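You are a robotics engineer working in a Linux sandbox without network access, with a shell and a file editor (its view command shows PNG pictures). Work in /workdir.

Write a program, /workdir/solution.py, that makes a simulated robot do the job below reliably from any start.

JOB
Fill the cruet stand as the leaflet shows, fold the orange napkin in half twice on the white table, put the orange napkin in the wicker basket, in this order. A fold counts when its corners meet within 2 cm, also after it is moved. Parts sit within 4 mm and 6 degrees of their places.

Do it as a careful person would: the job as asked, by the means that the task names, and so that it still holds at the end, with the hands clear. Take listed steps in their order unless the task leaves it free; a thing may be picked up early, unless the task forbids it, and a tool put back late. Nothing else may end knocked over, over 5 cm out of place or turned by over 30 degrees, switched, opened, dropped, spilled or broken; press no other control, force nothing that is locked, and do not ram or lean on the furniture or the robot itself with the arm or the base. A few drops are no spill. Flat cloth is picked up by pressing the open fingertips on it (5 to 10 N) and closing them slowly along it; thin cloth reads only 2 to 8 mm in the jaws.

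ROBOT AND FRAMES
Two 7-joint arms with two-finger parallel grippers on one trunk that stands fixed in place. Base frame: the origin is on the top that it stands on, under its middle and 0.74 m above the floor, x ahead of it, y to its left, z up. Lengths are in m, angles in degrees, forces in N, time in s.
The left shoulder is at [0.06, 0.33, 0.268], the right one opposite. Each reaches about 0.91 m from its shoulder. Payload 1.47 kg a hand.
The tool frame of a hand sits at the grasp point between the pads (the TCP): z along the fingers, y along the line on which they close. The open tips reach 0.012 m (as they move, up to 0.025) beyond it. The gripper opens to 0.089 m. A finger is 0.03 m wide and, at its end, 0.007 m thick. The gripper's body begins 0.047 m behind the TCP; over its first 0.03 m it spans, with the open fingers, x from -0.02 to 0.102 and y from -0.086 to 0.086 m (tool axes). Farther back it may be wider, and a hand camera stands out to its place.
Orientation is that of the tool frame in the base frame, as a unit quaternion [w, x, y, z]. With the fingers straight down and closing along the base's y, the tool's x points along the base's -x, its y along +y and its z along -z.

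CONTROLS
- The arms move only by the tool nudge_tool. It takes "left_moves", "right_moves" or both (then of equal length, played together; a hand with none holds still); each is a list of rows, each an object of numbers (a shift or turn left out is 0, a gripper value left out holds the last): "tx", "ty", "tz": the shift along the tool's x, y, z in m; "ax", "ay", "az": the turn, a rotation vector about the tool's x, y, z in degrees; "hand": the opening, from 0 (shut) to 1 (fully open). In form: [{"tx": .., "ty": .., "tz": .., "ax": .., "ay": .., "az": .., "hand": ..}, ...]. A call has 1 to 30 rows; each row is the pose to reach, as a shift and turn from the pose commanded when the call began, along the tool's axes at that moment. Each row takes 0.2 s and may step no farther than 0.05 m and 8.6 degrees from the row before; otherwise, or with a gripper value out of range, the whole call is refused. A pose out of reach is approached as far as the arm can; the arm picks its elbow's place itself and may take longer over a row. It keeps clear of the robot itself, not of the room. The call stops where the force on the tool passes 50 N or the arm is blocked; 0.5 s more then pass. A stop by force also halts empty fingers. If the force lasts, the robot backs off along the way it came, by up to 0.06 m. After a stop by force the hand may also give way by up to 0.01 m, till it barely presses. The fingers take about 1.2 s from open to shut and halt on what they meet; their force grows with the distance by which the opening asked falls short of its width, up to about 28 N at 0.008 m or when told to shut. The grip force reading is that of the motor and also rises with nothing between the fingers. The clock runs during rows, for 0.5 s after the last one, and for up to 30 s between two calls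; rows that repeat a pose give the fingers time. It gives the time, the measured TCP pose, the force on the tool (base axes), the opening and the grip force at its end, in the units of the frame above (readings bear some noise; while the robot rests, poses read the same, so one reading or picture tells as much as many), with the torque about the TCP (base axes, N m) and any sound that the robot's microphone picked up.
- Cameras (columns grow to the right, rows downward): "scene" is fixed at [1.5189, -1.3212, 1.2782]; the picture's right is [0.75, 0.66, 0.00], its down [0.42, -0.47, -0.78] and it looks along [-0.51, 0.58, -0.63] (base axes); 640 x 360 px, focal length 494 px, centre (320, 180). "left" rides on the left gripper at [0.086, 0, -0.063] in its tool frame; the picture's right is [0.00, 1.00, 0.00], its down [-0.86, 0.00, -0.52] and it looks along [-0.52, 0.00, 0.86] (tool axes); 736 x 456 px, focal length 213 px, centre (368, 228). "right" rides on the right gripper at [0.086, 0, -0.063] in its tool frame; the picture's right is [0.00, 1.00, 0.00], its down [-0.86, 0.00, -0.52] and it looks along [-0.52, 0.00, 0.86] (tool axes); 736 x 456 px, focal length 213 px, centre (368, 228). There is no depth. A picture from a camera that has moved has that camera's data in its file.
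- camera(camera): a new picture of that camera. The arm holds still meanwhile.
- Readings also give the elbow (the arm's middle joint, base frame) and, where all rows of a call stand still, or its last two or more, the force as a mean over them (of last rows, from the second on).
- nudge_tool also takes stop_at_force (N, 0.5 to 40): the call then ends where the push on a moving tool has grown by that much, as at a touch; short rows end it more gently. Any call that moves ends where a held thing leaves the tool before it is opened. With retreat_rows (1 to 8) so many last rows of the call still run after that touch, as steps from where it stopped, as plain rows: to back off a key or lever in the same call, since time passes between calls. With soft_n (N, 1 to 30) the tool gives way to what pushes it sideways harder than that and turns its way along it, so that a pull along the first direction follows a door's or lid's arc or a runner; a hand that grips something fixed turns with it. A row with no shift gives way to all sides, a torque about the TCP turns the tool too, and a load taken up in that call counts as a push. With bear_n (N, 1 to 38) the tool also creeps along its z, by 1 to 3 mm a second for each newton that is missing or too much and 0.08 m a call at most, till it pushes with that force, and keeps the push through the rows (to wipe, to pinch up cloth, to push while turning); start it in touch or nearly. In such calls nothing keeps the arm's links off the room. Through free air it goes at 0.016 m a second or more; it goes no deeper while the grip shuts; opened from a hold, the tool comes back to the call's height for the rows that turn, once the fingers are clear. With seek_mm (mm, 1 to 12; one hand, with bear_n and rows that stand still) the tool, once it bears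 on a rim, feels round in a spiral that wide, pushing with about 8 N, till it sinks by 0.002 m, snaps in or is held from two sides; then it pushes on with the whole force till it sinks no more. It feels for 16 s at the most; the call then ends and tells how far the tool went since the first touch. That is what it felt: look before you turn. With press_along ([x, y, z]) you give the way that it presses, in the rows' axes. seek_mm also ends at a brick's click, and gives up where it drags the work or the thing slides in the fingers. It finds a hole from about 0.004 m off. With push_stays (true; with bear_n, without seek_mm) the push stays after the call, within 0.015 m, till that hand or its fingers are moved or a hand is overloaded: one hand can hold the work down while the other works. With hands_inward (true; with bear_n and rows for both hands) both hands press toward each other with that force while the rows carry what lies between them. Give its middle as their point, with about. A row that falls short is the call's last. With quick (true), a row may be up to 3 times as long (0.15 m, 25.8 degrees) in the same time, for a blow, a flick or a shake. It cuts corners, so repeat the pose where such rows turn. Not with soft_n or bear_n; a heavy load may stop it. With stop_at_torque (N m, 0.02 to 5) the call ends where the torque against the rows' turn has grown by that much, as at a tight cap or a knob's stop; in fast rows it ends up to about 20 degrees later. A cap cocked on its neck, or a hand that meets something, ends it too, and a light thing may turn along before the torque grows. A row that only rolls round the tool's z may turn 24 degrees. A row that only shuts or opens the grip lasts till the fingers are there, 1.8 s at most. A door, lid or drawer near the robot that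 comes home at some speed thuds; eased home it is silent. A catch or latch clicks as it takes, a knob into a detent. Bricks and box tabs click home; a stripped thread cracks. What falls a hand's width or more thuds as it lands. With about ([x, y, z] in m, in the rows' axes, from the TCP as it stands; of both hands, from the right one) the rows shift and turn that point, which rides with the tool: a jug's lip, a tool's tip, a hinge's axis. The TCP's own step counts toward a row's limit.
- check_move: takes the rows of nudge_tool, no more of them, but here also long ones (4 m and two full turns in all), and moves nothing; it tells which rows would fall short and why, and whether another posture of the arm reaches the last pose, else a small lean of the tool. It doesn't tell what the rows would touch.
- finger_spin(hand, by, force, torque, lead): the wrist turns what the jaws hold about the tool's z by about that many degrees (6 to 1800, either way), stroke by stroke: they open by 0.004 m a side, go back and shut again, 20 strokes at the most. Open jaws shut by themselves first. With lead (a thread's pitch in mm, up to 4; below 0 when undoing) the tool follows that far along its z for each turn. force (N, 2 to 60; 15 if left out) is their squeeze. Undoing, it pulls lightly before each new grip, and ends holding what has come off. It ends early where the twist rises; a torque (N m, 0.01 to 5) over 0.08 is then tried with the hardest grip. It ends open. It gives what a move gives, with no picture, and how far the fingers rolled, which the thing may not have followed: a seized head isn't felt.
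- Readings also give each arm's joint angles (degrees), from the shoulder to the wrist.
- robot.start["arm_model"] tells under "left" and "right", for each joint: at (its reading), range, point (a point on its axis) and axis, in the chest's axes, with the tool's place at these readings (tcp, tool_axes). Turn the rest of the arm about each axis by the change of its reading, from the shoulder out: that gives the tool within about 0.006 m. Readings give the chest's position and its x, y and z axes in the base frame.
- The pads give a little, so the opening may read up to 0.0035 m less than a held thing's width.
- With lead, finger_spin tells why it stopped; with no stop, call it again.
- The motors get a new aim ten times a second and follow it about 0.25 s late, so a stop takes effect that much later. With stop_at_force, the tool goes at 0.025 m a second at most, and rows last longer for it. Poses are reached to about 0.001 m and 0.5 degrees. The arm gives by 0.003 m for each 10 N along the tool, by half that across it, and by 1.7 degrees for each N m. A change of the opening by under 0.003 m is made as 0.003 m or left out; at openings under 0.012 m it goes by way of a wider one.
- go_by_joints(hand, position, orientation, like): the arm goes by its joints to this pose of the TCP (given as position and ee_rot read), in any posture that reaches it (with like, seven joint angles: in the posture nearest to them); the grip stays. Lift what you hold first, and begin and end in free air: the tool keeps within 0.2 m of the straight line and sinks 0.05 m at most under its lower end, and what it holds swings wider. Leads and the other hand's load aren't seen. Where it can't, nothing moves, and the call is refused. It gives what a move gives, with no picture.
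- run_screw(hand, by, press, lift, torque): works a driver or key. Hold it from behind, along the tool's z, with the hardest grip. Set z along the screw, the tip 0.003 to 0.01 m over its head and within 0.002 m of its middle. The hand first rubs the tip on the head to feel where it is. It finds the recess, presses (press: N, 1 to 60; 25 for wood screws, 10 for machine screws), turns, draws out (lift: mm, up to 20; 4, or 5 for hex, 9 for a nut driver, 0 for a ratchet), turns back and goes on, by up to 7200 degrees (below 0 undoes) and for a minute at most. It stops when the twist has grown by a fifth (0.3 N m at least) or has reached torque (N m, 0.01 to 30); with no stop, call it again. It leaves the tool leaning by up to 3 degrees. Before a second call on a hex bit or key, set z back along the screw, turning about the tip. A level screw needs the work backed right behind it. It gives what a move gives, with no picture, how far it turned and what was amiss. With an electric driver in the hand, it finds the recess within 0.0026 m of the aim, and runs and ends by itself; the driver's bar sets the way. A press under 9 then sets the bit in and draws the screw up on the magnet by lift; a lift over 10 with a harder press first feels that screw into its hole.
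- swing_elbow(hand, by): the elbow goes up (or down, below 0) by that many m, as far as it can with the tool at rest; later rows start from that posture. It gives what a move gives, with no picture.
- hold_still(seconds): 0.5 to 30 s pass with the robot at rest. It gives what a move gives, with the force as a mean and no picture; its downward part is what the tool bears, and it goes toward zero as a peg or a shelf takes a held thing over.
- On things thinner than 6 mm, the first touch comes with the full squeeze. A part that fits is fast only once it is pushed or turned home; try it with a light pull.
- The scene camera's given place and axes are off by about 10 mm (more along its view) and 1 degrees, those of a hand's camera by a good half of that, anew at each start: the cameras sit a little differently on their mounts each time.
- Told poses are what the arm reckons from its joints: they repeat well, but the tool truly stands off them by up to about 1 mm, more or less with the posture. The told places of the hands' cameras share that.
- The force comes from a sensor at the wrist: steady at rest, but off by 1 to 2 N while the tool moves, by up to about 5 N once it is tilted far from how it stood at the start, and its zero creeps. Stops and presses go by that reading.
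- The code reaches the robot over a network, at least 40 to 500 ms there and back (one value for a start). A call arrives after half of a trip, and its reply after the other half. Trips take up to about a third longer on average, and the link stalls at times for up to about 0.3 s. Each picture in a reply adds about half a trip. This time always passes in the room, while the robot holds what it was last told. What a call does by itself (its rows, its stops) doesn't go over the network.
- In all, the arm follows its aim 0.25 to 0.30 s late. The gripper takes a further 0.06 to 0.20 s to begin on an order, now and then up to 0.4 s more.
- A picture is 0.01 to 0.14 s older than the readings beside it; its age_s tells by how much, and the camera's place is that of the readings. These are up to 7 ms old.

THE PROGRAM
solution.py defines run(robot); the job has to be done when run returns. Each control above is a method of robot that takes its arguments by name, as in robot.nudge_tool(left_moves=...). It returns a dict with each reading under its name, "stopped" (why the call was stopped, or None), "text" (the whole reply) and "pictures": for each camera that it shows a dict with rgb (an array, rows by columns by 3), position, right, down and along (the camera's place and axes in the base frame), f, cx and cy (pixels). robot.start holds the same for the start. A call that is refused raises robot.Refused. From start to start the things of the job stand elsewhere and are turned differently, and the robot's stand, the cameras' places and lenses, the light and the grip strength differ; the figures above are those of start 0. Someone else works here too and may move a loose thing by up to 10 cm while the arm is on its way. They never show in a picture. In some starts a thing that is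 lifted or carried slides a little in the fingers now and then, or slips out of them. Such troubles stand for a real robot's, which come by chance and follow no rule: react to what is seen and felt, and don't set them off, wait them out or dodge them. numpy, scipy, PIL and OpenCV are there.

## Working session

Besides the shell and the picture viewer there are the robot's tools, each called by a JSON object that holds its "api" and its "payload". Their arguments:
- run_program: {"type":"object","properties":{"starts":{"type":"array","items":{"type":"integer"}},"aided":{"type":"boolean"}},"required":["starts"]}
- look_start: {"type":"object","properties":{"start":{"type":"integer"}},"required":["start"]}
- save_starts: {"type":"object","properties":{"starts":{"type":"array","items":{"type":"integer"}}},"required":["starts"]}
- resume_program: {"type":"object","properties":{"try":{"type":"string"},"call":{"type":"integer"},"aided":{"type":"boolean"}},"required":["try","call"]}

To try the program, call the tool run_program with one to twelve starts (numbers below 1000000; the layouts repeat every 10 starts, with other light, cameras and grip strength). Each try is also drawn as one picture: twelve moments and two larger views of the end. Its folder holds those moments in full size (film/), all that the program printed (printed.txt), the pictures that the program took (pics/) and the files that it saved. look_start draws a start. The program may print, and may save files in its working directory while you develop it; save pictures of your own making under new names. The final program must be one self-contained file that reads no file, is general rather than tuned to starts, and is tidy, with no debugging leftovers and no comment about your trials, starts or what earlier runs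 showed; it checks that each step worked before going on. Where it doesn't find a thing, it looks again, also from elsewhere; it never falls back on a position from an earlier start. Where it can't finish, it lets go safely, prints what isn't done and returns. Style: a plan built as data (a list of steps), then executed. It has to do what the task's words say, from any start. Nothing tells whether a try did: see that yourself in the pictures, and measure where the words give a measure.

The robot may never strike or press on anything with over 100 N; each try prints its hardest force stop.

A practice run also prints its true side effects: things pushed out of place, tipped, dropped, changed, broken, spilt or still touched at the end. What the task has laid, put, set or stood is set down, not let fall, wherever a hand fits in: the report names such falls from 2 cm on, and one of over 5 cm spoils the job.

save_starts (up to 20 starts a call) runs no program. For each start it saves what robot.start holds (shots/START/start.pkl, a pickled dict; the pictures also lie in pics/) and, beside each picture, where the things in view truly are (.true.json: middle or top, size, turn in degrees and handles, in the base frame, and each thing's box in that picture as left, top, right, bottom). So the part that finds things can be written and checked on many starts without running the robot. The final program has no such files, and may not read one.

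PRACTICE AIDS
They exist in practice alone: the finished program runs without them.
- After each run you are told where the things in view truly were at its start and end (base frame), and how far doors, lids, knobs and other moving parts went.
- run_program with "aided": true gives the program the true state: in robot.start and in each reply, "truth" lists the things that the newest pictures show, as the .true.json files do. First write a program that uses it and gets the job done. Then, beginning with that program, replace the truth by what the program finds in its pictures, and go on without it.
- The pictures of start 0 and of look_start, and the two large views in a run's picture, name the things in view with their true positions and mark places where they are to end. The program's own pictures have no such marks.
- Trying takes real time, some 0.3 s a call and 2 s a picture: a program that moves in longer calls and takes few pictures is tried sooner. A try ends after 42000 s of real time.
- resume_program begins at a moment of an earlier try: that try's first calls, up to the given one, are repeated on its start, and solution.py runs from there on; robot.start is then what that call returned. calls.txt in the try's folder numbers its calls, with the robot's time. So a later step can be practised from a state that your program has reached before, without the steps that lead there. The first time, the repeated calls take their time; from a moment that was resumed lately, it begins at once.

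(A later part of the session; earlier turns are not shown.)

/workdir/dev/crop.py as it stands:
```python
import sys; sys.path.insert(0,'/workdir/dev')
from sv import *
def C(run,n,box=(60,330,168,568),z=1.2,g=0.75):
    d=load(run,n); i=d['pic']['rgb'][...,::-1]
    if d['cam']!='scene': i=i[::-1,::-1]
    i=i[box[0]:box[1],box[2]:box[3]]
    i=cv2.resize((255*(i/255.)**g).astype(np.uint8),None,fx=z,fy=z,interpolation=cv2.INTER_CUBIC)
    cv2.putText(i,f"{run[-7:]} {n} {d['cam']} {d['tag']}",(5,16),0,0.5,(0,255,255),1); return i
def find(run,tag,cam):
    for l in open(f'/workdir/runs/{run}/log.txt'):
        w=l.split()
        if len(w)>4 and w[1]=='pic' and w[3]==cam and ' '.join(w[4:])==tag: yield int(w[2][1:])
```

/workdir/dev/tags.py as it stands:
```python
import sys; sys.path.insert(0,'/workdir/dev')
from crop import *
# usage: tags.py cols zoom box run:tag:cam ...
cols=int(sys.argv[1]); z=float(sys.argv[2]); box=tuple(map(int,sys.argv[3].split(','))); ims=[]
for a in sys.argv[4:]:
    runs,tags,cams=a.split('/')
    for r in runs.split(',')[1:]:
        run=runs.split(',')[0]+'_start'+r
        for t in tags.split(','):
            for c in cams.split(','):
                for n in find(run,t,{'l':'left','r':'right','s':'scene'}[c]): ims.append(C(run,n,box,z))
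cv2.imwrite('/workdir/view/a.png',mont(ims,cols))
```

{"api": "run_program", "payload": {"starts": [2,8,9,12,22,28,10,1,3,4,5,7], "aided": true}}

```text
start 2: the program ran to its end; ended at 247 s after 116 calls; force stops 0; side effects: none; picture: runs/023_start2/film.png
truly, at the start (base frame, m): cruet stand middle [0.485, -0.249, 0.082], turned 91.0 degrees; table oil bottle middle [0.639, -0.441, 0.068], turned 93.0 degrees; green sauce bottle middle [0.729, -0.436, 0.068], turned 93.0 degrees; table vinegar bottle middle [0.549, -0.446, 0.068], turned 93.0 degrees; table salt shaker middle [0.608, -0.518, 0.037], turned 93.0 degrees; table pepper shaker middle [0.748, -0.51, 0.037], turned 93.0 degrees; table paprika shaker middle [0.538, -0.521, 0.037], turned 93.0 degrees; toothpick holder middle [0.678, -0.514, 0.037], turned 93.0 degrees; orange napkin middle [0.619, 0.246, 0.0], its own corners [[0.805, 0.078, 0.001], [0.784, 0.421, 0.001], [0.442, 0.407, 0.001], [0.463, 0.064, 0.001]], 100% lying open; white table top [0.39, -0.125, 0.0], turned 90.0 degrees; wicker basket inside top [0.699, -0.117, 0.004], turned 88.0 degrees; cruet leaflet middle [0.239, -0.46, 0.133], turned 93.0 degrees; wicker basket middle [0.699, -0.117, 0.019], turned 88.0 degrees
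truly, at the end (base frame, m): cruet stand middle [0.485, -0.249, 0.082], turned 91.0 degrees; table oil bottle middle [0.639, -0.441, 0.068], turned 93.0 degrees; green sauce bottle middle [0.729, -0.436, 0.068], turned 93.0 degrees; table vinegar bottle middle [0.549, -0.446, 0.068], turned 93.0 degrees; table salt shaker middle [0.608, -0.518, 0.037], turned 93.0 degrees; table pepper shaker middle [0.748, -0.51, 0.037], turned 93.0 degrees; table paprika shaker middle [0.538, -0.521, 0.037], turned 93.0 degrees; toothpick holder middle [0.678, -0.514, 0.037], turned 93.0 degrees; orange napkin middle [0.687, -0.114, 0.014], its own corners [[0.789, -0.05, 0.005], [0.698, -0.056, 0.041], [0.664, -0.109, 0.01], [0.787, -0.05, 0.006]], 23% lying open; white table top [0.39, -0.125, 0.0], turned 90.0 degrees; wicker basket inside top [0.699, -0.117, 0.004], turned 88.0 degrees; wicker basket middle [0.699, -0.117, 0.019], turned 88.0 degrees; cruet leaflet middle [0.239, -0.46, 0.133], turned 93.0 degrees; brown cruet tray middle [0.641, -0.474, 0.006], turned 93.0 degrees
truly, parts that move: burger press plunger slides from 0 (shut) to 85 (open) mm: -0 at the start, -0 to -0 on the way, -0 at the end; salad spinner lid turns from 0 (shut) to 105 (open) degrees: -0 at the start, -0 to -0 on the way, -0 at the end; salad spinner basket turns from 0 (shut) to 360 (open) degrees: -0 at the start, -0 to -0 on the way, -0 at the end
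{'off': 0.016, 'yaw': -10, 'sq': (1, 0.005), 'end': 1, 'short': 0.035, 'carry': ('mid', 0.047, 0.06)}
f1 it 2 d [147 127 131 128] pull 1.5 0.0024 0.0029
 reopened (317,-14) (305,-13) 22
f1 it 4 d [126 140 113 145] pull 0.2 0.0019 0.0024
 reopened (294,-25) (287,-22) 18
f1 it 4 d [116 151 139 103] pull 0.2 0.0024 0.0019
FOLD1 free (27,-45) held (-83,-50)
f2 left it 0 t 1.4 o 0.0041
FOLD2 (13,-49) (121,21) (118,8) max 128 z 44
SLID (-10,50) (-125,-21) (-122,2) max 135 z 41
c left it 4 t 1.1 o 0.0041
 rim (-10,25) (-125,-37,45) (-106,27,25) max 138 z 100
 over (-4,0) (-128,-51,32) (-105,4,17) max 141 z 107
 down (-3,-1) (-131,-72,7) (-104,-4,25) max 149 z 69
 o 0.0041
BASKET (-2,0) (-125,-59) (-91,-6,36) max 138 z 56
 open 0.23 centre (3,15)

start 8: the program ran to its end; ended at 166 s after 78 calls; force stops 0; side effects: none; picture: runs/023_start8/film.png
truly, at the start (base frame, m): cruet stand middle [0.472, -0.242, 0.082], turned 89.0 degrees; table oil bottle middle [0.676, -0.435, 0.068], turned 96.0 degrees; green sauce bottle middle [0.765, -0.425, 0.068], turned 96.0 degrees; table vinegar bottle middle [0.586, -0.445, 0.068], turned 96.0 degrees; table salt shaker middle [0.649, -0.514, 0.037], turned 96.0 degrees; table pepper shaker middle [0.788, -0.498, 0.037], turned 96.0 degrees; table paprika shaker middle [0.58, -0.521, 0.037], turned 96.0 degrees; toothpick holder middle [0.719, -0.506, 0.037], turned 96.0 degrees; orange napkin middle [0.638, 0.286, 0.0], its own corners [[0.808, 0.102, 0.001], [0.818, 0.445, 0.001], [0.477, 0.463, 0.001], [0.466, 0.119, 0.001]], 100% lying open; white table top [0.39, -0.125, 0.0], turned 90.0 degrees; wicker basket inside top [0.697, -0.11, 0.004], turned 100.0 degrees; cruet leaflet middle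 [0.269, -0.472, 0.133], turned 95.0 degrees; wicker basket middle [0.697, -0.11, 0.019], turned 100.0 degrees
truly, at the end (base frame, m): cruet stand middle [0.472, -0.242, 0.082], turned 89.0 degrees; table oil bottle middle [0.676, -0.435, 0.068], turned 96.0 degrees; green sauce bottle middle [0.765, -0.425, 0.068], turned 96.0 degrees; table vinegar bottle middle [0.586, -0.445, 0.068], turned 96.0 degrees; table salt shaker middle [0.649, -0.514, 0.037], turned 96.0 degrees; table pepper shaker middle [0.788, -0.498, 0.037], turned 96.0 degrees; table paprika shaker middle [0.58, -0.521, 0.037], turned 96.0 degrees; toothpick holder middle [0.719, -0.506, 0.037], turned 96.0 degrees; orange napkin middle [0.691, -0.114, 0.013], its own corners [[0.587, -0.11, 0.042], [0.627, -0.026, 0.005], [0.616, -0.045, 0.005], [0.634, -0.013, 0.026]], 27% lying open; white table top [0.39, -0.125, 0.0], turned 90.0 degrees; wicker basket inside top [0.697, -0.11, 0.004], turned 100.0 degrees; wicker basket middle [0.697, -0.11, 0.019], turned 100.0 degrees; cruet leaflet middle [0.269, -0.472, 0.133], turned 95.0 degrees; brown cruet tray middle [0.679, -0.468, 0.006], turned 96.0 degrees
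truly, parts that move: burger press plunger slides from 0 (shut) to 85 (open) mm: -0 at the start, -0 to -0 on the way, -0 at the end; salad spinner lid turns from 0 (shut) to 105 (open) degrees: -0 at the start, -0 to -0 on the way, -0 at the end; salad spinner basket turns from 0 (shut) to 360 (open) degrees: -0 at the start, -0 to -0 on the way, -0 at the end
{'off': 0.016, 'yaw': -10, 'sq': (1, 0.005), 'end': -1, 'short': 0.035, 'carry': ('mid', 0.047, 0.085)}
f1 it 1 d [118 131 131 126] pull 0.2 0.0027 0.0027
FOLD1 free (-4,-4) held (-3,-5)
f2 left it 0 t 1.4 o 0.0019
FOLD2 (-11,-14) (53,-52) (45,-211,12) max 216 z 32
SLID (-9,-16) (58,-45) (19,-185,7) max 186 z 32
c left it 3 t 1.6 o 0.0049
 rim (-8,-20) (4,11,24) (-13,-121,73) max 141 z 114
 over (-7,-21) (5,7,26) (-26,-116,66) max 135 z 123
 down (-10,-19) (7,13,21) (-42,-80,41) max 107 z 70
 o 0.0051
BASKET (-11,-19) (7,13,21) (-40,-84,37) max 108 z 42
 open 0.27 centre (12,10)

start 9: the program ran to its end; ended at 162 s after 81 calls; force stops 0; side effects: none; picture: runs/023_start9/film.png
truly, at the start (base frame, m): cruet stand middle [0.464, -0.236, 0.082], turned 92.0 degrees; table oil bottle middle [0.669, -0.44, 0.068], turned 94.0 degrees; green sauce bottle middle [0.759, -0.433, 0.068], turned 94.0 degrees; table vinegar bottle middle [0.579, -0.446, 0.068], turned 94.0 degrees; table salt shaker middle [0.639, -0.517, 0.037], turned 94.0 degrees; table pepper shaker middle [0.779, -0.507, 0.037], turned 94.0 degrees; table paprika shaker middle [0.57, -0.522, 0.037], turned 94.0 degrees; toothpick holder middle [0.709, -0.512, 0.037], turned 94.0 degrees; orange napkin middle [0.611, 0.243, 0.0], its own corners [[0.772, 0.051, 0.001], [0.798, 0.394, 0.001], [0.458, 0.427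, 0.001], [0.432, 0.084, 0.001]], 100% lying open; white table top [0.39, -0.125, 0.0], turned 90.0 degrees; wicker basket inside top [0.706, -0.089, 0.004], turned 88.0 degrees; cruet leaflet middle [0.261, -0.465, 0.133], turned 93.0 degrees
truly, at the end (base frame, m): cruet stand middle [0.464, -0.236, 0.082], turned 92.0 degrees; table oil bottle middle [0.669, -0.44, 0.068], turned 94.0 degrees; green sauce bottle middle [0.759, -0.433, 0.068], turned 94.0 degrees; table vinegar bottle middle [0.579, -0.446, 0.068], turned 94.0 degrees; table salt shaker middle [0.639, -0.517, 0.037], turned 94.0 degrees; table pepper shaker middle [0.779, -0.507, 0.037], turned 94.0 degrees; table paprika shaker middle [0.57, -0.522, 0.037], turned 94.0 degrees; toothpick holder middle [0.709, -0.512, 0.037], turned 94.0 degrees; orange napkin middle [0.696, -0.06, 0.01], its own corners [[0.789, 0.019, 0.005], [0.78, -0.006, 0.008], [0.781, 0.012, 0.007], [0.785, 0.014, 0.006]], 25% lying open; white table top [0.39, -0.125, 0.0], turned 90.0 degrees; wicker basket inside top [0.706, -0.089, 0.004], turned 88.0 degrees; wicker basket middle [0.706, -0.089, 0.019], turned 88.0 degrees; cruet leaflet middle [0.261, -0.465, 0.133], turned 93.0 degrees; brown cruet tray middle [0.671, -0.473, 0.006], turned 94.0 degrees
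truly, parts that move: burger press plunger slides from 0 (shut) to 85 (open) mm: -0 at the start, -0 to -0 on the way, -0 at the end; salad spinner lid turns from 0 (shut) to 105 (open) degrees: -0 at the start, -0 to -0 on the way, -0 at the end; salad spinner basket turns from 0 (shut) to 360 (open) degrees: -0 at the start, -0 to -0 on the way, -0 at the end
{'off': 0.016, 'yaw': -10, 'sq': (0.5, 0.0034), 'end': 1, 'short': 0.035, 'carry': ('mid', 0.06, 0.06)}
f1 it 3 d [126 133 130 129] pull 0.4 0.0032 0.0032
FOLD1 free (-3,-4) held (-4,-3)
f2 left it 3 t 1.5 o 0.0044
FOLD2 (-3,-2) (-2,-3) (2,3) max 7 z 37
SLID (3,2) (2,3) (-3,-4) max 8 z 36
c left it 0 t 2.7 o 0.0032
 rim (2,-3) (-1,-6) (-1,-26) max 26 z 93
 over (-2,-5) (-6,-2,13) (-7,-12,34) max 36 z 98
 down (-4,-6) (-9,-8) (-10,-27) max 28 z 64
 o 0.0032
BASKET (-4,-5) (-8,-7) (-9,-25) max 26 z 35
 open 0.25 centre (4,32)

start 12: the program ran to its end; ended at 253 s after 111 calls; force stops 0; side effects: none; picture: runs/023_start12/film.png
truly, at the start (base frame, m): cruet stand middle [0.485, -0.249, 0.082], turned 91.0 degrees; table oil bottle middle [0.639, -0.441, 0.068], turned 93.0 degrees; green sauce bottle middle [0.729, -0.436, 0.068], turned 93.0 degrees; table vinegar bottle middle [0.549, -0.446, 0.068], turned 93.0 degrees; table salt shaker middle [0.608, -0.518, 0.037], turned 93.0 degrees; table pepper shaker middle [0.748, -0.51, 0.037], turned 93.0 degrees; table paprika shaker middle [0.538, -0.521, 0.037], turned 93.0 degrees; toothpick holder middle [0.678, -0.514, 0.037], turned 93.0 degrees; orange napkin middle [0.619, 0.246, 0.0], its own corners [[0.805, 0.078, 0.001], [0.784, 0.421, 0.001], [0.442, 0.407, 0.001], [0.463, 0.064, 0.001]], 100% lying open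; white table top [0.39, -0.125, 0.0], turned 90.0 degrees; wicker basket inside top [0.699, -0.117, 0.004], turned 88.0 degrees; cruet leaflet middle [0.239, -0.46, 0.133], turned 93.0 degrees
truly, at the end (base frame, m): cruet stand middle [0.485, -0.249, 0.082], turned 91.0 degrees; table oil bottle middle [0.639, -0.441, 0.068], turned 93.0 degrees; green sauce bottle middle [0.729, -0.436, 0.068], turned 93.0 degrees; table vinegar bottle middle [0.549, -0.446, 0.068], turned 93.0 degrees; table salt shaker middle [0.608, -0.518, 0.037], turned 93.0 degrees; table pepper shaker middle [0.748, -0.51, 0.037], turned 93.0 degrees; table paprika shaker middle [0.538, -0.521, 0.037], turned 93.0 degrees; toothpick holder middle [0.678, -0.514, 0.037], turned 93.0 degrees; orange napkin middle [0.701, -0.117, 0.015], its own corners [[0.682, -0.008, 0.008], [0.652, -0.003, 0.006], [0.695, -0.017, 0.005], [0.682, -0.01, 0.007]], 22% lying open; white table top [0.39, -0.125, 0.0], turned 90.0 degrees; wicker basket inside top [0.699, -0.117, 0.004], turned 88.0 degrees; wicker basket middle [0.699, -0.117, 0.019], turned 88.0 degrees; burger press plunger middle [0.49, 0.62, 0.302], slid to -0.0 (shut 0.0, open 0.085); salad spinner lid middle [0.205, 0.655, 0.255], turned to -0.0 degrees (shut 0.0, open 105.0); salad spinner basket middle [0.2, 0.655, 0.169], turned to -0.0 degrees (shut 0.0, open 360.0); brown cruet tray middle [0.641, -0.474, 0.006], turned 93.0 degrees
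truly, parts that move: burger press plunger slides from 0 (shut) to 85 (open) mm: -0 at the start, -0 to -0 on the way, -0 at the end; salad spinner lid turns from 0 (shut) to 105 (open) degrees: -0 at the start, -0 to -0 on the way, -0 at the end; salad spinner basket turns from 0 (shut) to 360 (open) degrees: -0 at the start, -0 to -0 on the way, -0 at the end
{'off': 0.016, 'yaw': -10, 'sq': (0.5, 0.0034), 'end': -1, 'short': 0.035, 'carry': ('cor', 0.035, 0.06)}
f1 it 1 d [146 128 130 130] pull 1.6 0.0025 0.0027
 reopened (317,-17) (311,-15) 17
f1 it 2 d [128 134 113 151] pull 0.2 0.0027 0.0025
 reopened (328,-19) (308,-16) 17
f1 it 2 d [129 130 113 148] pull 0.3 0.004 0.0025
FOLD1 free (31,17) held (-2,16)
f2 left it 0 t 1.5 o 0.0027
FOLD2 (30,17) (15,24) (22,30) max 37 z 37
SLID (34,4) (23,16) (31,19) max 36 z 35
c right it 5 o 0.004
 rim (40,-4) (32,3) (36,2) max 40 z 110
 over (44,-2,14) (31,4,12) (33,6,12) max 46 z 111
 down (43,-15) (31,-8) (31,-6) max 45 z 70
 o 0.004
BASKET (43,-14) (30,-7) (30,-5) max 45 z 67
 open 0.22 centre (11,-4)

start 22: the program ran to its end; ended at 218 s after 109 calls; force stops 0; side effects: none; picture: runs/023_start22/film.png
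truly, at the start (base frame, m): cruet stand middle [0.485, -0.249, 0.082], turned 91.0 degrees; table oil bottle middle [0.639, -0.441, 0.068], turned 93.0 degrees; green sauce bottle middle [0.729, -0.436, 0.068], turned 93.0 degrees; table vinegar bottle middle [0.549, -0.446, 0.068], turned 93.0 degrees; table salt shaker middle [0.608, -0.518, 0.037], turned 93.0 degrees; table pepper shaker middle [0.748, -0.51, 0.037], turned 93.0 degrees; table paprika shaker middle [0.538, -0.521, 0.037], turned 93.0 degrees; toothpick holder middle [0.678, -0.514, 0.037], turned 93.0 degrees; orange napkin middle [0.619, 0.246, 0.0], its own corners [[0.805, 0.078, 0.001], [0.784, 0.421, 0.001], [0.442, 0.407, 0.001], [0.463, 0.064, 0.001]], 100% lying open; white table top [0.39, -0.125, 0.0], turned 90.0 degrees; wicker basket inside top [0.699, -0.117, 0.004], turned 88.0 degrees; cruet leaflet middle [0.239, -0.46, 0.133], turned 93.0 degrees
truly, at the end (base frame, m): cruet stand middle [0.485, -0.249, 0.082], turned 91.0 degrees; table oil bottle middle [0.639, -0.441, 0.068], turned 93.0 degrees; green sauce bottle middle [0.729, -0.436, 0.068], turned 93.0 degrees; table vinegar bottle middle [0.549, -0.446, 0.068], turned 93.0 degrees; table salt shaker middle [0.608, -0.518, 0.037], turned 93.0 degrees; table pepper shaker middle [0.748, -0.51, 0.037], turned 93.0 degrees; table paprika shaker middle [0.538, -0.521, 0.037], turned 93.0 degrees; toothpick holder middle [0.678, -0.514, 0.037], turned 93.0 degrees; orange napkin middle [0.698, -0.133, 0.019], its own corners [[0.643, -0.024, 0.013], [0.73, -0.186, 0.044], [0.611, -0.05, 0.009], [0.64, -0.049, 0.008]], 21% lying open; white table top [0.39, -0.125, 0.0], turned 90.0 degrees; wicker basket inside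 top [0.704, -0.139, 0.004], turned 90.0 degrees; wicker basket middle [0.704, -0.139, 0.019], turned 90.0 degrees; burger press plunger middle [0.49, 0.62, 0.302], slid to -0.0 (shut 0.0, open 0.085); salad spinner lid middle [0.205, 0.655, 0.255], turned to -0.0 degrees (shut 0.0, open 105.0); salad spinner basket middle [0.2, 0.655, 0.169], turned to -0.0 degrees (shut 0.0, open 360.0); brown cruet tray middle [0.641, -0.474, 0.006], turned 93.0 degrees
truly, parts that move: burger press plunger slides from 0 (shut) to 85 (open) mm: -0 at the start, -0 to -0 on the way, -0 at the end; salad spinner lid turns from 0 (shut) to 105 (open) degrees: -0 at the start, -0 to -0 on the way, -0 at the end; salad spinner basket turns from 0 (shut) to 360 (open) degrees: -0 at the start, -0 to -0 on the way, -0 at the end
{'off': 0.026, 'yaw': -10, 'sq': (0.5, 0.0034), 'end': 1, 'short': 0.035, 'carry': ('cor', 0.035, 0.06)}
f1 it 2 d [151 131 131 129] pull 0.3 0.0023 0.0032
 reopened (337,-11) (311,-13) 17
f1 it 2 d [127 131 116 143] pull 0.3 0.0023 0.0064
 reopened (324,-22) (308,-19) 17
f1 it 0 d [126 129 114 148] pull 0.1 0.0028 0.0021
FOLD1 free (-5,14) held (33,13)
f2 left it 1 t 1.4 o 0.0037
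FOLD2 (-2,15) (16,-5) (125,125,11) max 177 z 23
SLID (15,-2) (-10,-13) (91,-155,14) max 180 z 22
c right it 2 o 0.0044
 rim (15,-5) (-18,-21) (70,-147,89) max 185 z 104
 over (-12,-24,19) (-39,-13,29) (53,-155,90) max 186 z 104
 down (-4,-25,-8) (-34,-28) (74,-158,32) max 177 z 68
 o 0.0044
BASKET (-3,-25) (-32,-26) (87,-162,31) max 186 z 61
 open 0.21 centre (1,-18)

start 28: the program ran to its end; ended at 170 s after 79 calls; force stops 0; side effects: none; picture: runs/023_start28/film.png
truly, at the start (base frame, m): cruet stand middle [0.472, -0.242, 0.082], turned 89.0 degrees; table oil bottle middle [0.676, -0.435, 0.068], turned 96.0 degrees; green sauce bottle middle [0.765, -0.425, 0.068], turned 96.0 degrees; table vinegar bottle middle [0.586, -0.445, 0.068], turned 96.0 degrees; table salt shaker middle [0.649, -0.514, 0.037], turned 96.0 degrees; table pepper shaker middle [0.788, -0.498, 0.037], turned 96.0 degrees; table paprika shaker middle [0.58, -0.521, 0.037], turned 96.0 degrees; toothpick holder middle [0.719, -0.506, 0.037], turned 96.0 degrees; orange napkin middle [0.638, 0.286, 0.0], its own corners [[0.808, 0.102, 0.001], [0.818, 0.445, 0.001], [0.477, 0.463, 0.001], [0.466, 0.119, 0.001]], 100% lying open; white table top [0.39, -0.125, 0.0], turned 90.0 degrees; wicker basket inside top [0.697, -0.11, 0.004], turned 100.0 degrees; cruet leaflet middle [0.269, -0.472, 0.133], turned 95.0 degrees
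truly, at the end (base frame, m): cruet stand middle [0.472, -0.242, 0.082], turned 89.0 degrees; table oil bottle middle [0.676, -0.435, 0.068], turned 96.0 degrees; green sauce bottle middle [0.765, -0.425, 0.068], turned 96.0 degrees; table vinegar bottle middle [0.586, -0.445, 0.068], turned 96.0 degrees; table salt shaker middle [0.649, -0.514, 0.037], turned 96.0 degrees; table pepper shaker middle [0.788, -0.498, 0.037], turned 96.0 degrees; table paprika shaker middle [0.58, -0.521, 0.037], turned 96.0 degrees; toothpick holder middle [0.719, -0.506, 0.037], turned 96.0 degrees; orange napkin middle [0.69, -0.104, 0.012], its own corners [[0.704, -0.158, 0.039], [0.617, -0.008, 0.017], [0.602, -0.022, 0.007], [0.628, -0.006, 0.022]], 26% lying open; white table top [0.39, -0.125, 0.0], turned 90.0 degrees; wicker basket inside top [0.697, -0.11, 0.004], turned 100.0 degrees; wicker basket middle [0.697, -0.11, 0.019], turned 100.0 degrees; cruet leaflet middle [0.269, -0.472, 0.133], turned 95.0 degrees; brown cruet tray middle [0.679, -0.468, 0.006], turned 96.0 degrees
truly, parts that move: burger press plunger slides from 0 (shut) to 85 (open) mm: -0 at the start, -0 to -0 on the way, -0 at the end; salad spinner lid turns from 0 (shut) to 105 (open) degrees: -0 at the start, -0 to -0 on the way, -0 at the end; salad spinner basket turns from 0 (shut) to 360 (open) degrees: -0 at the start, -0 to -0 on the way, -0 at the end
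{'off': 0.026, 'yaw': -9, 'sq': (0.5, 0.0034), 'end': -1, 'short': 0.035, 'carry': ('mid', 0.047, 0.06)}
f1 it 2 d [125 128 130 130] pull 0.5 0.0029 0.0029
FOLD1 free (-2,-1) held (-2,-1)
f2 left it 0 t 1.6 o 0.0024
FOLD2 (-9,-12) (75,-54) (108,-156,17) max 190 z 38
SLID (-8,-13) (81,-44) (125,-140,17) max 188 z 36
c left it 3 t 1.8 o 0.0055
 rim (-9,-13) (80,-55) (99,-106,95) max 173 z 99
 over (-11,-11,14) (12,20,27) (87,-104,98) max 167 z 100
 down (-15,-14,-10) (11,2) (72,-126,41) max 150 z 60
 o 0.0055
BASKET (-15,-14,-10) (11,2) (87,-150,22) max 174 z 46
 open 0.26 centre (8,14)

start 10: the program ran to its end; ended at 224 s after 107 calls; force stops 0; side effects: none; picture: runs/023_start10/film.png
truly, at the start (base frame, m): cruet stand middle [0.485, -0.145, 0.082], turned 90.0 degrees; table oil bottle middle [0.676, -0.338, 0.068], turned 81.0 degrees; green sauce bottle middle [0.765, -0.353, 0.068], turned 81.0 degrees; table vinegar bottle middle [0.587, -0.323, 0.068], turned 81.0 degrees; table salt shaker middle [0.629, -0.406, 0.037], turned 81.0 degrees; table pepper shaker middle [0.767, -0.429, 0.037], turned 81.0 degrees; table paprika shaker middle [0.56, -0.394, 0.037], turned 81.0 degrees; toothpick holder middle [0.698, -0.418, 0.037], turned 81.0 degrees; orange napkin middle [0.663, 0.375, 0.0], its own corners [[0.838, 0.196, 0.001], [0.839, 0.54, 0.001], [0.497, 0.547, 0.001], [0.496, 0.203, 0.001]], 100% lying open; white table top [0.39, -0.025, 0.0], turned 90.0 degrees; wicker basket inside top [0.7, 0.006, 0.004], turned 94.0 degrees; cruet leaflet middle [0.229, -0.368, 0.133], turned 86.0 degrees; wicker basket middle [0.7, 0.006, 0.019], turned 94.0 degrees
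truly, at the end (base frame, m): cruet stand middle [0.485, -0.145, 0.082], turned 90.0 degrees; table oil bottle middle [0.676, -0.338, 0.068], turned 81.0 degrees; green sauce bottle middle [0.765, -0.353, 0.068], turned 81.0 degrees; table vinegar bottle middle [0.587, -0.323, 0.068], turned 81.0 degrees; table salt shaker middle [0.629, -0.406, 0.037], turned 81.0 degrees; table pepper shaker middle [0.767, -0.429, 0.037], turned 81.0 degrees; table paprika shaker middle [0.56, -0.394, 0.037], turned 81.0 degrees; toothpick holder middle [0.698, -0.418, 0.037], turned 81.0 degrees; orange napkin middle [0.687, 0.031, 0.009], its own corners [[0.743, 0.033, 0.024], [0.647, 0.109, 0.005], [0.615, 0.109, 0.005], [0.596, 0.103, 0.006]], 25% lying open; white table top [0.39, -0.025, 0.0], turned 90.0 degrees; wicker basket inside top [0.7, 0.006, 0.004], turned 94.0 degrees; wicker basket middle [0.7, 0.006, 0.019], turned 94.0 degrees; cruet leaflet middle [0.229, -0.368, 0.133], turned 86.0 degrees; brown cruet tray middle [0.671, -0.37, 0.006], turned 81.0 degrees
truly, parts that move: burger press plunger slides from 0 (shut) to 85 (open) mm: -0 at the start, -0 to -0 on the way, -0 at the end; salad spinner lid turns from 0 (shut) to 105 (open) degrees: -0 at the start, -0 to -0 on the way, -0 at the end; salad spinner basket turns from 0 (shut) to 360 (open) degrees: -0 at the start, -0 to -0 on the way, -0 at the end
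{'off': 0.016, 'yaw': -9, 'sq': (0.5, 0.0034), 'end': -1, 'short': 0.035, 'carry': ('mid', 0.06, 0.085)}
f1 it 1 d [147 129 131 129] pull 1.8 0.0025 0.0027
 reopened (315,-15) (306,-16) 18
f1 it 3 d [125 142 113 147] pull 0.1 0.002 0.002
 reopened (306,-21) (315,-21) 17
  stopped stopped in row 7 (right hand): the held thing left the tool;
f1 it 2 d [122 158 131 158] pull -0.2 0.002 0.002
FOLD1 free (-34,4) held (-36,9)
f2 left it 0 t 1.7 o 0.002
FOLD2 (-33,3) (49,-45,25) (106,-61,24) max 154 z 35
SLID (-34,1) (47,-40,17) (103,-52,20) max 148 z 32
c left it 0 t 3.0 o 0.0035
 rim (-34,-1) (-53,-6) (94,-34,53) max 158 z 119
 over (-33,10,7) (-52,11,14) (93,-42,67) max 163 z 118
 down (-32,-1) (-51,-6) (95,-74,15) max 161 z 52
 o 0.0035
BASKET (-32,0) (-51,-6) (96,-76,19) max 163 z 35
 open 0.25 centre (-2,27)

start 1: the program ran to its end; ended at 203 s after 97 calls; force stops 0; side effects: none; picture: runs/023_start1/film.png
truly, at the start (base frame, m): cruet stand middle [0.485, -0.045, 0.082], turned 90.0 degrees; table oil bottle middle [0.684, -0.261, 0.068], turned 88.0 degrees; green sauce bottle middle [0.774, -0.265, 0.068], turned 88.0 degrees; table vinegar bottle middle [0.594, -0.257, 0.068], turned 88.0 degrees; table salt shaker middle [0.646, -0.334, 0.037], turned 88.0 degrees; table pepper shaker middle [0.785, -0.34, 0.037], turned 88.0 degrees; table paprika shaker middle [0.576, -0.331, 0.037], turned 88.0 degrees; toothpick holder middle [0.716, -0.337, 0.037], turned 88.0 degrees; orange napkin middle [0.612, 0.437, 0.0], its own corners [[0.8, 0.272, 0.001], [0.774, 0.615, 0.001], [0.433, 0.595, 0.001], [0.459, 0.252, 0.001]], 100% lying open; white table top [0.39, 0.075, 0.0], turned 90.0 degrees; wicker basket inside top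 [0.693, 0.087, 0.004], turned 91.0 degrees; cruet leaflet middle [0.27, -0.297, 0.133], turned 90.0 degrees
truly, at the end (base frame, m): cruet stand middle [0.485, -0.045, 0.082], turned 90.0 degrees; table oil bottle middle [0.684, -0.261, 0.068], turned 88.0 degrees; green sauce bottle middle [0.774, -0.265, 0.068], turned 88.0 degrees; table vinegar bottle middle [0.594, -0.257, 0.068], turned 88.0 degrees; table salt shaker middle [0.646, -0.334, 0.037], turned 88.0 degrees; table pepper shaker middle [0.785, -0.34, 0.037], turned 88.0 degrees; table paprika shaker middle [0.576, -0.331, 0.037], turned 88.0 degrees; toothpick holder middle [0.716, -0.337, 0.037], turned 88.0 degrees; orange napkin middle [0.68, 0.11, 0.012], its own corners [[0.758, 0.203, 0.036], [0.664, 0.047, 0.037], [0.76, 0.177, 0.006], [0.766, 0.203, 0.018]], 26% lying open; white table top [0.39, 0.075, 0.0], turned 90.0 degrees; wicker basket inside top [0.693, 0.087, 0.004], turned 91.0 degrees; wicker basket middle [0.693, 0.087, 0.019], turned 91.0 degrees; cruet leaflet middle [0.27, -0.297, 0.133], turned 90.0 degrees; brown cruet tray middle [0.682, -0.294, 0.006], turned 88.0 degrees
truly, parts that move: burger press plunger slides from 0 (shut) to 85 (open) mm: -0 at the start, -0 to -0 on the way, -0 at the end; salad spinner lid turns from 0 (shut) to 105 (open) degrees: -0 at the start, -0 to -0 on the way, -0 at the end; salad spinner basket turns from 0 (shut) to 360 (open) degrees: -0 at the start, -0 to -0 on the way, -0 at the end
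{'off': 0.016, 'yaw': -10, 'sq': (0.5, 0.0034), 'end': 1, 'short': 0.035, 'carry': ('mid', 0.047, 0.11), 'force': 1}
f1 it 3 d [127 131 131 130] pull 0.6 0.0024 0.0032
 reopened (335,-8) (325,-8) 11
  stopped stopped in row 5 (left hand): the held thing left the tool; 
f1 it 3 d [126 134 133 132] pull 0.1 0.0028 0.0032
FOLD1 free (-6,2) held (-6,2)
f2 left it 0 t 1.4 o 0.0024
FOLD2 (-9,17) (-10,1) (95,129,11) max 165 z 42
SLID (9,-17) (10,-1) (-97,-126,16) max 165 z 41
c left it 0 t 3.0 o 0.0032
 rim (11,-17) (6,-45) (-82,-103,126) max 182 z 138
 over (9,-10,18) (1,-34,42) (-90,-129,128) max 202 z 138
 down (8,0,-18) (2,-26,-30) (-93,-147) max 179 z 48
 o 0.0032
BASKET (8,0,-18) (2,-26,-30) (-94,-156) max 187 z 45
 open 0.26 centre (2,31)

start 3: the program ran to its end; ended at 183 s after 95 calls; force stops 0; side effects: none; picture: runs/023_start3/film.png
truly, at the start (base frame, m): cruet stand middle [0.466, 0.052, 0.082], turned 91.0 degrees; table oil bottle middle [0.665, -0.168, 0.068], turned 87.0 degrees; green sauce bottle middle [0.755, -0.174, 0.068], turned 87.0 degrees; table vinegar bottle middle [0.575, -0.163, 0.068], turned 87.0 degrees; table salt shaker middle [0.626, -0.241, 0.037], turned 87.0 degrees; table pepper shaker middle [0.766, -0.249, 0.037], turned 87.0 degrees; table paprika shaker middle [0.556, -0.237, 0.037], turned 87.0 degrees; toothpick holder middle [0.696, -0.245, 0.037], turned 87.0 degrees; orange napkin middle [0.645, 0.561, 0.0], its own corners [[0.838, 0.402, 0.001], [0.802, 0.743, 0.001], [0.461, 0.714, 0.001], [0.497, 0.372, 0.001]], 100% lying open; white table top [0.39, 0.175, 0.0], turned 90.0 degrees; wicker basket inside top [0.71, 0.126, 0.004], turned 93.0 degrees
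truly, at the end (base frame, m): cruet stand middle [0.466, 0.052, 0.082], turned 91.0 degrees; table oil bottle middle [0.665, -0.168, 0.068], turned 87.0 degrees; green sauce bottle middle [0.755, -0.174, 0.068], turned 87.0 degrees; table vinegar bottle middle [0.575, -0.163, 0.068], turned 87.0 degrees; table salt shaker middle [0.626, -0.241, 0.037], turned 87.0 degrees; table pepper shaker middle [0.766, -0.249, 0.037], turned 87.0 degrees; table paprika shaker middle [0.556, -0.237, 0.037], turned 87.0 degrees; toothpick holder middle [0.696, -0.245, 0.037], turned 87.0 degrees; orange napkin middle [0.712, 0.132, 0.015], its own corners [[0.669, 0.225, 0.009], [0.681, 0.231, 0.005], [0.664, 0.23, 0.005], [0.687, 0.24, 0.029]], 24% lying open; white table top [0.39, 0.175, 0.0], turned 90.0 degrees; wicker basket inside top [0.71, 0.126, 0.004], turned 93.0 degrees; wicker basket middle [0.71, 0.126, 0.019], turned 93.0 degrees; cruet leaflet middle [0.258, -0.163, 0.133], turned 97.0 degrees; brown cruet tray middle [0.663, -0.201, 0.006], turned 87.0 degrees
truly, parts that move: burger press plunger slides from 0 (shut) to 85 (open) mm: -0 at the start, -0 to -0 on the way, -0 at the end; salad spinner lid turns from 0 (shut) to 105 (open) degrees: -0 at the start, -0 to -0 on the way, -0 at the end; salad spinner basket turns from 0 (shut) to 360 (open) degrees: -0 at the start, -0 to -0 on the way, -0 at the end
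{'off': 0.026, 'yaw': -10, 'sq': (1, 0.005), 'end': -1, 'short': 0.035, 'carry': ('cor', 0.035, 0.085), 'force': 1}
f1 it 2 d [121 132 129 129] pull 1.0 0.0027 0.0023
 reopened (335,-4) (331,-4) 8
f1 it 0 d [124 131 130 129] pull 0.6 0.0031 0.0023
FOLD1 free (-5,0) held (-5,0)
f2 left it 0 t 1.4 o 0.0023
FOLD2 (-14,-9) (6,27) (29,4) max 44 z 42
SLID (-16,-5) (8,26) (21,-1) max 39 z 37
  stopped stopped in row 15 (left hand): the held thing left the tool;
c left it 4 o 0.0027
 rim (-18,-2) (5,23) (9,0) max 34 z 134
 over (-17,4) (7,19,-15) (-7,7,13) max 33 z 135
 down (-17,-1) (6,8,26) (-13,-6) max 33 z 69
 o 0.0027
BASKET (-17,-1) (6,9,24) (-12,-6) max 34 z 63
 open 0.24 centre (17,9)

start 4: the program ran to its end; ended at 132 s after 80 calls; force stops 0; side effects: none; picture: runs/023_start4/film.png
truly, at the start (base frame, m): cruet stand middle [0.485, 0.005, 0.082], turned 90.0 degrees; table oil bottle middle [0.636, -0.18, 0.068], turned 98.0 degrees; green sauce bottle middle [0.725, -0.168, 0.068], turned 98.0 degrees; table vinegar bottle middle [0.547, -0.192, 0.068], turned 98.0 degrees; table salt shaker middle [0.611, -0.259, 0.037], turned 98.0 degrees; table pepper shaker middle [0.75, -0.241, 0.037], turned 98.0 degrees; table paprika shaker middle [0.542, -0.269, 0.037], turned 98.0 degrees; toothpick holder middle [0.68, -0.25, 0.037], turned 98.0 degrees; orange napkin middle [0.647, 0.527, 0.0], its own corners [[0.813, 0.339, 0.001], [0.831, 0.683, 0.001], [0.49, 0.707, 0.001], [0.472, 0.363, 0.001]], 100% lying open; white table top [0.39, 0.125, 0.0], turned 90.0 degrees; wicker basket inside top [0.699, 0.159, 0.004], turned 95.0 degrees; cruet leaflet middle [0.252, -0.215, 0.133], turned 87.0 degrees
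truly, at the end (base frame, m): cruet stand middle [0.485, 0.005, 0.082], turned 90.0 degrees; table oil bottle middle [0.636, -0.18, 0.068], turned 98.0 degrees; green sauce bottle middle [0.725, -0.168, 0.068], turned 98.0 degrees; table vinegar bottle middle [0.547, -0.192, 0.068], turned 98.0 degrees; table salt shaker middle [0.611, -0.259, 0.037], turned 98.0 degrees; table pepper shaker middle [0.75, -0.241, 0.037], turned 98.0 degrees; table paprika shaker middle [0.542, -0.269, 0.037], turned 98.0 degrees; toothpick holder middle [0.68, -0.25, 0.037], turned 98.0 degrees; orange napkin middle [0.691, 0.177, 0.011], its own corners [[0.669, 0.065, 0.015], [0.616, 0.268, 0.026], [0.607, 0.265, 0.012], [0.628, 0.268, 0.022]], 28% lying open; white table top [0.39, 0.125, 0.0], turned 90.0 degrees; wicker basket inside top [0.699, 0.159, 0.004], turned 95.0 degrees; wicker basket middle [0.699, 0.159, 0.019], turned 95.0 degrees; cruet leaflet middle [0.252, -0.215, 0.133], turned 87.0 degrees; brown cruet tray middle [0.64, -0.213, 0.006], turned 98.0 degrees
truly, parts that move: burger press plunger slides from 0 (shut) to 85 (open) mm: -0 at the start, -0 to -0 on the way, -0 at the end; salad spinner lid turns from 0 (shut) to 105 (open) degrees: -0 at the start, -0 to -0 on the way, -0 at the end; salad spinner basket turns from 0 (shut) to 360 (open) degrees: -0 at the start, -0 to -0 on the way, -0 at the end
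{'off': 0.016, 'yaw': -9, 'sq': (1, 0.005), 'end': -1, 'short': 0.035, 'carry': ('mid', 0.047, 0.06)}
f1 it 2 d [127 130 130 129] pull 1.2 0.0027 0.0025
FOLD1 free (-2,-3) held (-5,-3)
f2 left it 0 t 1.6 o 0.002
FOLD2 (-5,-9) (-3,-2) (51,-206) max 212 z 34
SLID (-4,-9) (2,-1,7) (53,-203) max 209 z 31
c left it 0 t 2.8 o 0.0027
 rim (-5,-9) (17,-6) (59,-159,95) max 194 z 103
 over (-6,-14,8) (14,0,23) (63,-168,93) max 202 z 103
 down (-9,-3,-15) (12,0) (65,-174,23) max 190 z 61
 o 0.0027
BASKET (-9,-3,-14) (12,0) (53,-203,-11) max 210 z 41
 open 0.28 centre (3,29)

start 5: the program ran to its end; ended at 192 s after 95 calls; force stops 0; side effects: none; picture: runs/023_start5/film.png
truly, at the start (base frame, m): cruet stand middle [0.485, -0.095, 0.082], turned 90.0 degrees; table oil bottle middle [0.651, -0.292, 0.068], turned 80.0 degrees; green sauce bottle middle [0.739, -0.307, 0.068], turned 80.0 degrees; table vinegar bottle middle [0.562, -0.276, 0.068], turned 80.0 degrees; table salt shaker middle [0.603, -0.36, 0.037], turned 80.0 degrees; table pepper shaker middle [0.741, -0.384, 0.037], turned 80.0 degrees; table paprika shaker middle [0.534, -0.348, 0.037], turned 80.0 degrees; toothpick holder middle [0.672, -0.372, 0.037], turned 80.0 degrees; orange napkin middle [0.665, 0.389, 0.0], its own corners [[0.834, 0.204, 0.001], [0.846, 0.547, 0.001], [0.505, 0.567, 0.001], [0.492, 0.223, 0.001]], 100% lying open; white table top [0.39, 0.025, 0.0], turned 90.0 degrees; wicker basket inside top [0.706, -0.007, 0.004], turned 98.0 degrees; cruet leaflet middle [0.249, -0.325, 0.133], turned 100.0 degrees
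truly, at the end (base frame, m): cruet stand middle [0.485, -0.095, 0.082], turned 90.0 degrees; table oil bottle middle [0.651, -0.292, 0.068], turned 80.0 degrees; green sauce bottle middle [0.739, -0.307, 0.068], turned 80.0 degrees; table vinegar bottle middle [0.562, -0.276, 0.068], turned 80.0 degrees; table salt shaker middle [0.603, -0.36, 0.037], turned 80.0 degrees; table pepper shaker middle [0.741, -0.384, 0.037], turned 80.0 degrees; table paprika shaker middle [0.534, -0.348, 0.037], turned 80.0 degrees; toothpick holder middle [0.672, -0.372, 0.037], turned 80.0 degrees; orange napkin middle [0.691, 0.006, 0.01], its own corners [[0.758, 0.105, 0.005], [0.758, 0.079, 0.007], [0.749, 0.1, 0.007], [0.757, 0.104, 0.006]], 25% lying open; white table top [0.39, 0.025, 0.0], turned 90.0 degrees; wicker basket inside top [0.706, -0.007, 0.004], turned 98.0 degrees; wicker basket middle [0.706, -0.007, 0.019], turned 98.0 degrees; cruet leaflet middle [0.249, -0.325, 0.133], turned 100.0 degrees; brown cruet tray middle [0.645, -0.324, 0.006], turned 80.0 degrees
truly, parts that move: burger press plunger slides from 0 (shut) to 85 (open) mm: -0 at the start, -0 to -0 on the way, -0 at the end; salad spinner lid turns from 0 (shut) to 105 (open) degrees: -0 at the start, -0 to -0 on the way, -0 at the end; salad spinner basket turns from 0 (shut) to 360 (open) degrees: -0 at the start, -0 to -0 on the way, -0 at the end
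{'off': 0.026, 'yaw': -10, 'sq': (1, 0.005), 'end': 1, 'short': 0.035, 'carry': ('mid', 0.047, 0.085)}
f1 it 2 d [126 129 129 131] pull 1.2 0.0029 0.0032
 reopened (310,-18) (338,-20) 16
f1 it 3 d [122 131 125 130] pull 1.1 0.0029 0.0032
FOLD1 free (-1,-5) held (-3,-5)
f2 left it 0 t 1.4 o 0.0036
FOLD2 (-1,-3) (6,-3) (8,4) max 11 z 41
SLID (1,3) (-6,2) (-5,-7) max 11 z 44
c left it 0 t 2.5 o 0.0127
 rim (1,1) (-7,-2) (-2,-21) max 22 z 103
 over (-1,4) (-10,7,17) (-4,-12,31) max 33 z 105
 down (-2,-1) (-10,-5) (-1,-26) max 26 z 49
 o 0.0127
BASKET (-1,-1) (-9,-5) (0,-26) max 26 z 48
 open 0.25 centre (-1,16)

start 7: the program ran to its end; ended at 143 s after 76 calls; force stops 0; side effects: none; picture: runs/023_start7/film.png
truly, at the start (base frame, m): cruet stand middle [0.485, -0.145, 0.082], turned 90.0 degrees; table oil bottle middle [0.654, -0.334, 0.068], turned 94.0 degrees; green sauce bottle middle [0.744, -0.328, 0.068], turned 94.0 degrees; table vinegar bottle middle [0.565, -0.341, 0.068], turned 94.0 degrees; table salt shaker middle [0.625, -0.412, 0.037], turned 94.0 degrees; table pepper shaker middle [0.764, -0.402, 0.037], turned 94.0 degrees; table paprika shaker middle [0.555, -0.416, 0.037], turned 94.0 degrees; toothpick holder middle [0.694, -0.407, 0.037], turned 94.0 degrees; orange napkin middle [0.653, 0.349, 0.0], its own corners [[0.836, 0.179, 0.001], [0.821, 0.522, 0.001], [0.479, 0.513, 0.001], [0.494, 0.17, 0.001]], 100% lying open; white table top [0.39, -0.025, 0.0], turned 90.0 degrees; wicker basket inside top [0.694, -0.009, 0.004], turned 88.0 degrees
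truly, at the end (base frame, m): cruet stand middle [0.485, -0.145, 0.082], turned 90.0 degrees; table oil bottle middle [0.654, -0.334, 0.068], turned 94.0 degrees; green sauce bottle middle [0.744, -0.328, 0.068], turned 94.0 degrees; table vinegar bottle middle [0.565, -0.341, 0.068], turned 94.0 degrees; table salt shaker middle [0.625, -0.412, 0.037], turned 94.0 degrees; table pepper shaker middle [0.764, -0.402, 0.037], turned 94.0 degrees; table paprika shaker middle [0.555, -0.416, 0.037], turned 94.0 degrees; toothpick holder middle [0.694, -0.407, 0.037], turned 94.0 degrees; orange napkin middle [0.689, 0.005, 0.013], its own corners [[0.611, 0.077, 0.012], [0.644, 0.108, 0.019], [0.606, 0.072, 0.005], [0.601, 0.073, 0.005]], 25% lying open; white table top [0.39, -0.025, 0.0], turned 90.0 degrees; wicker basket inside top [0.694, -0.009, 0.004], turned 88.0 degrees; wicker basket middle [0.694, -0.009, 0.019], turned 88.0 degrees; cruet leaflet middle [0.227, -0.361, 0.133], turned 92.0 degrees; brown cruet tray middle [0.657, -0.367, 0.006], turned 94.0 degrees
truly, parts that move: burger press plunger slides from 0 (shut) to 85 (open) mm: -0 at the start, -0 to -0 on the way, -0 at the end; salad spinner lid turns from 0 (shut) to 105 (open) degrees: -0 at the start, -0 to -0 on the way, -0 at the end; salad spinner basket turns from 0 (shut) to 360 (open) degrees: -0 at the start, -0 to -0 on the way, -0 at the end
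{'off': 0.026, 'yaw': -9, 'sq': (0.5, 0.0034), 'end': -1, 'short': 0.035, 'carry': ('mid', 0.06, 0.06)}
f1 it 1 d [123 131 130 129] pull 0.6 0.0028 0.0028
FOLD1 free (-3,-2) held (0,-1)
f2 left it 0 t 1.3 o 0.0032
FOLD2 (-3,-2) (-2,26) (11,33) max 38 z 48
SLID (-3,-2) (-1,26) (11,30) max 35 z 48
c left it 1 t 2.2 o 0.0108
 rim (-4,-2) (-8,-1) (3,4) max 13 z 106
 over (-23,-19,37) (-28,-19,41) (-18,-16,48) max 53 z 110
 down (-37,-34,-18) (-42,-34,-18) (-32,-29,-11) max 56 z 69
 o 0.0108
BASKET (-38,-36,-14) (-43,-35,-14) (-33,-31,-7) max 57 z 46
 open 0.25 centre (13,25)
```

```bash
cd /workdir
for s in 9 5; do grep -E "^c:(slid|pinched|rim|over|down|done) own" runs/023_start$s/log.txt | cut -c1-140; done; python dev/tags.py 4 0.9 0,456,118,618 023,9,5/c:slid,c:pressed,c:pinched,c:rim,c:over,c:down,c:done/l
```

```text
c:slid own [[0.785, 0.239, 0.001], [0.782, 0.235, 0.003], [0.787, 0.242, 0.002], [0.788, 0.241, 0.002]] out [[0.614, 0.094, 0.017], [0.783, 
c:pinched own [[0.775, 0.284, 0.001], [0.774, 0.259, 0.004], [0.775, 0.28, 0.003], [0.777, 0.283, 0.001]] out [[0.626, 0.271, 0.001], [0.627
c:rim own [[0.771, 0.171, 0.001], [0.77, 0.145, 0.004], [0.77, 0.165, 0.003], [0.773, 0.168, 0.001]] out [[0.622, 0.161, 0.004], [0.622, 0.0
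c:over own [[0.786, 0.063, 0.001], [0.779, 0.051, 0.035], [0.78, 0.061, 0.014], [0.784, 0.058, 0.006]] out [[0.613, -0.059, 0.07], [0.766, -
c:down own [[0.79, 0.02, 0.005], [0.78, -0.007, 0.008], [0.781, 0.012, 0.007], [0.786, 0.014, 0.006]] out [[0.615, -0.124, 0.021], [0.768, -
c:done own [[0.789, 0.019, 0.005], [0.78, -0.006, 0.008], [0.781, 0.012, 0.007], [0.785, 0.014, 0.006]] out [[0.608, -0.123, 0.028], [0.764,
c:slid own [[0.721, 0.333, 0.001], [0.716, 0.326, 0.004], [0.715, 0.335, 0.003], [0.722, 0.336, 0.002]] out [[0.578, 0.308, 0.027], [0.583, 
c:pinched own [[0.72, 0.352, 0.001], [0.716, 0.339, 0.004], [0.713, 0.354, 0.003], [0.721, 0.355, 0.002]] out [[0.578, 0.326, 0.029], [0.585
c:rim own [[0.737, 0.219, 0.001], [0.735, 0.198, 0.003], [0.73, 0.217, 0.003], [0.738, 0.22, 0.002]] out [[0.589, 0.205, 0.016], [0.61, 0.07
c:over own [[0.756, 0.142, 0.012], [0.752, 0.13, 0.043], [0.746, 0.149, 0.029], [0.755, 0.146, 0.017]] out [[0.601, 0.135, 0.045], [0.616, -
c:down own [[0.76, 0.11, 0.005], [0.759, 0.084, 0.007], [0.75, 0.105, 0.007], [0.758, 0.109, 0.006]] out [[0.618, 0.081, 0.037], [0.619, -0.
c:done own [[0.758, 0.105, 0.005], [0.758, 0.079, 0.007], [0.749, 0.1, 0.007], [0.757, 0.104, 0.006]] out [[0.617, 0.073, 0.037], [0.617, -0
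```

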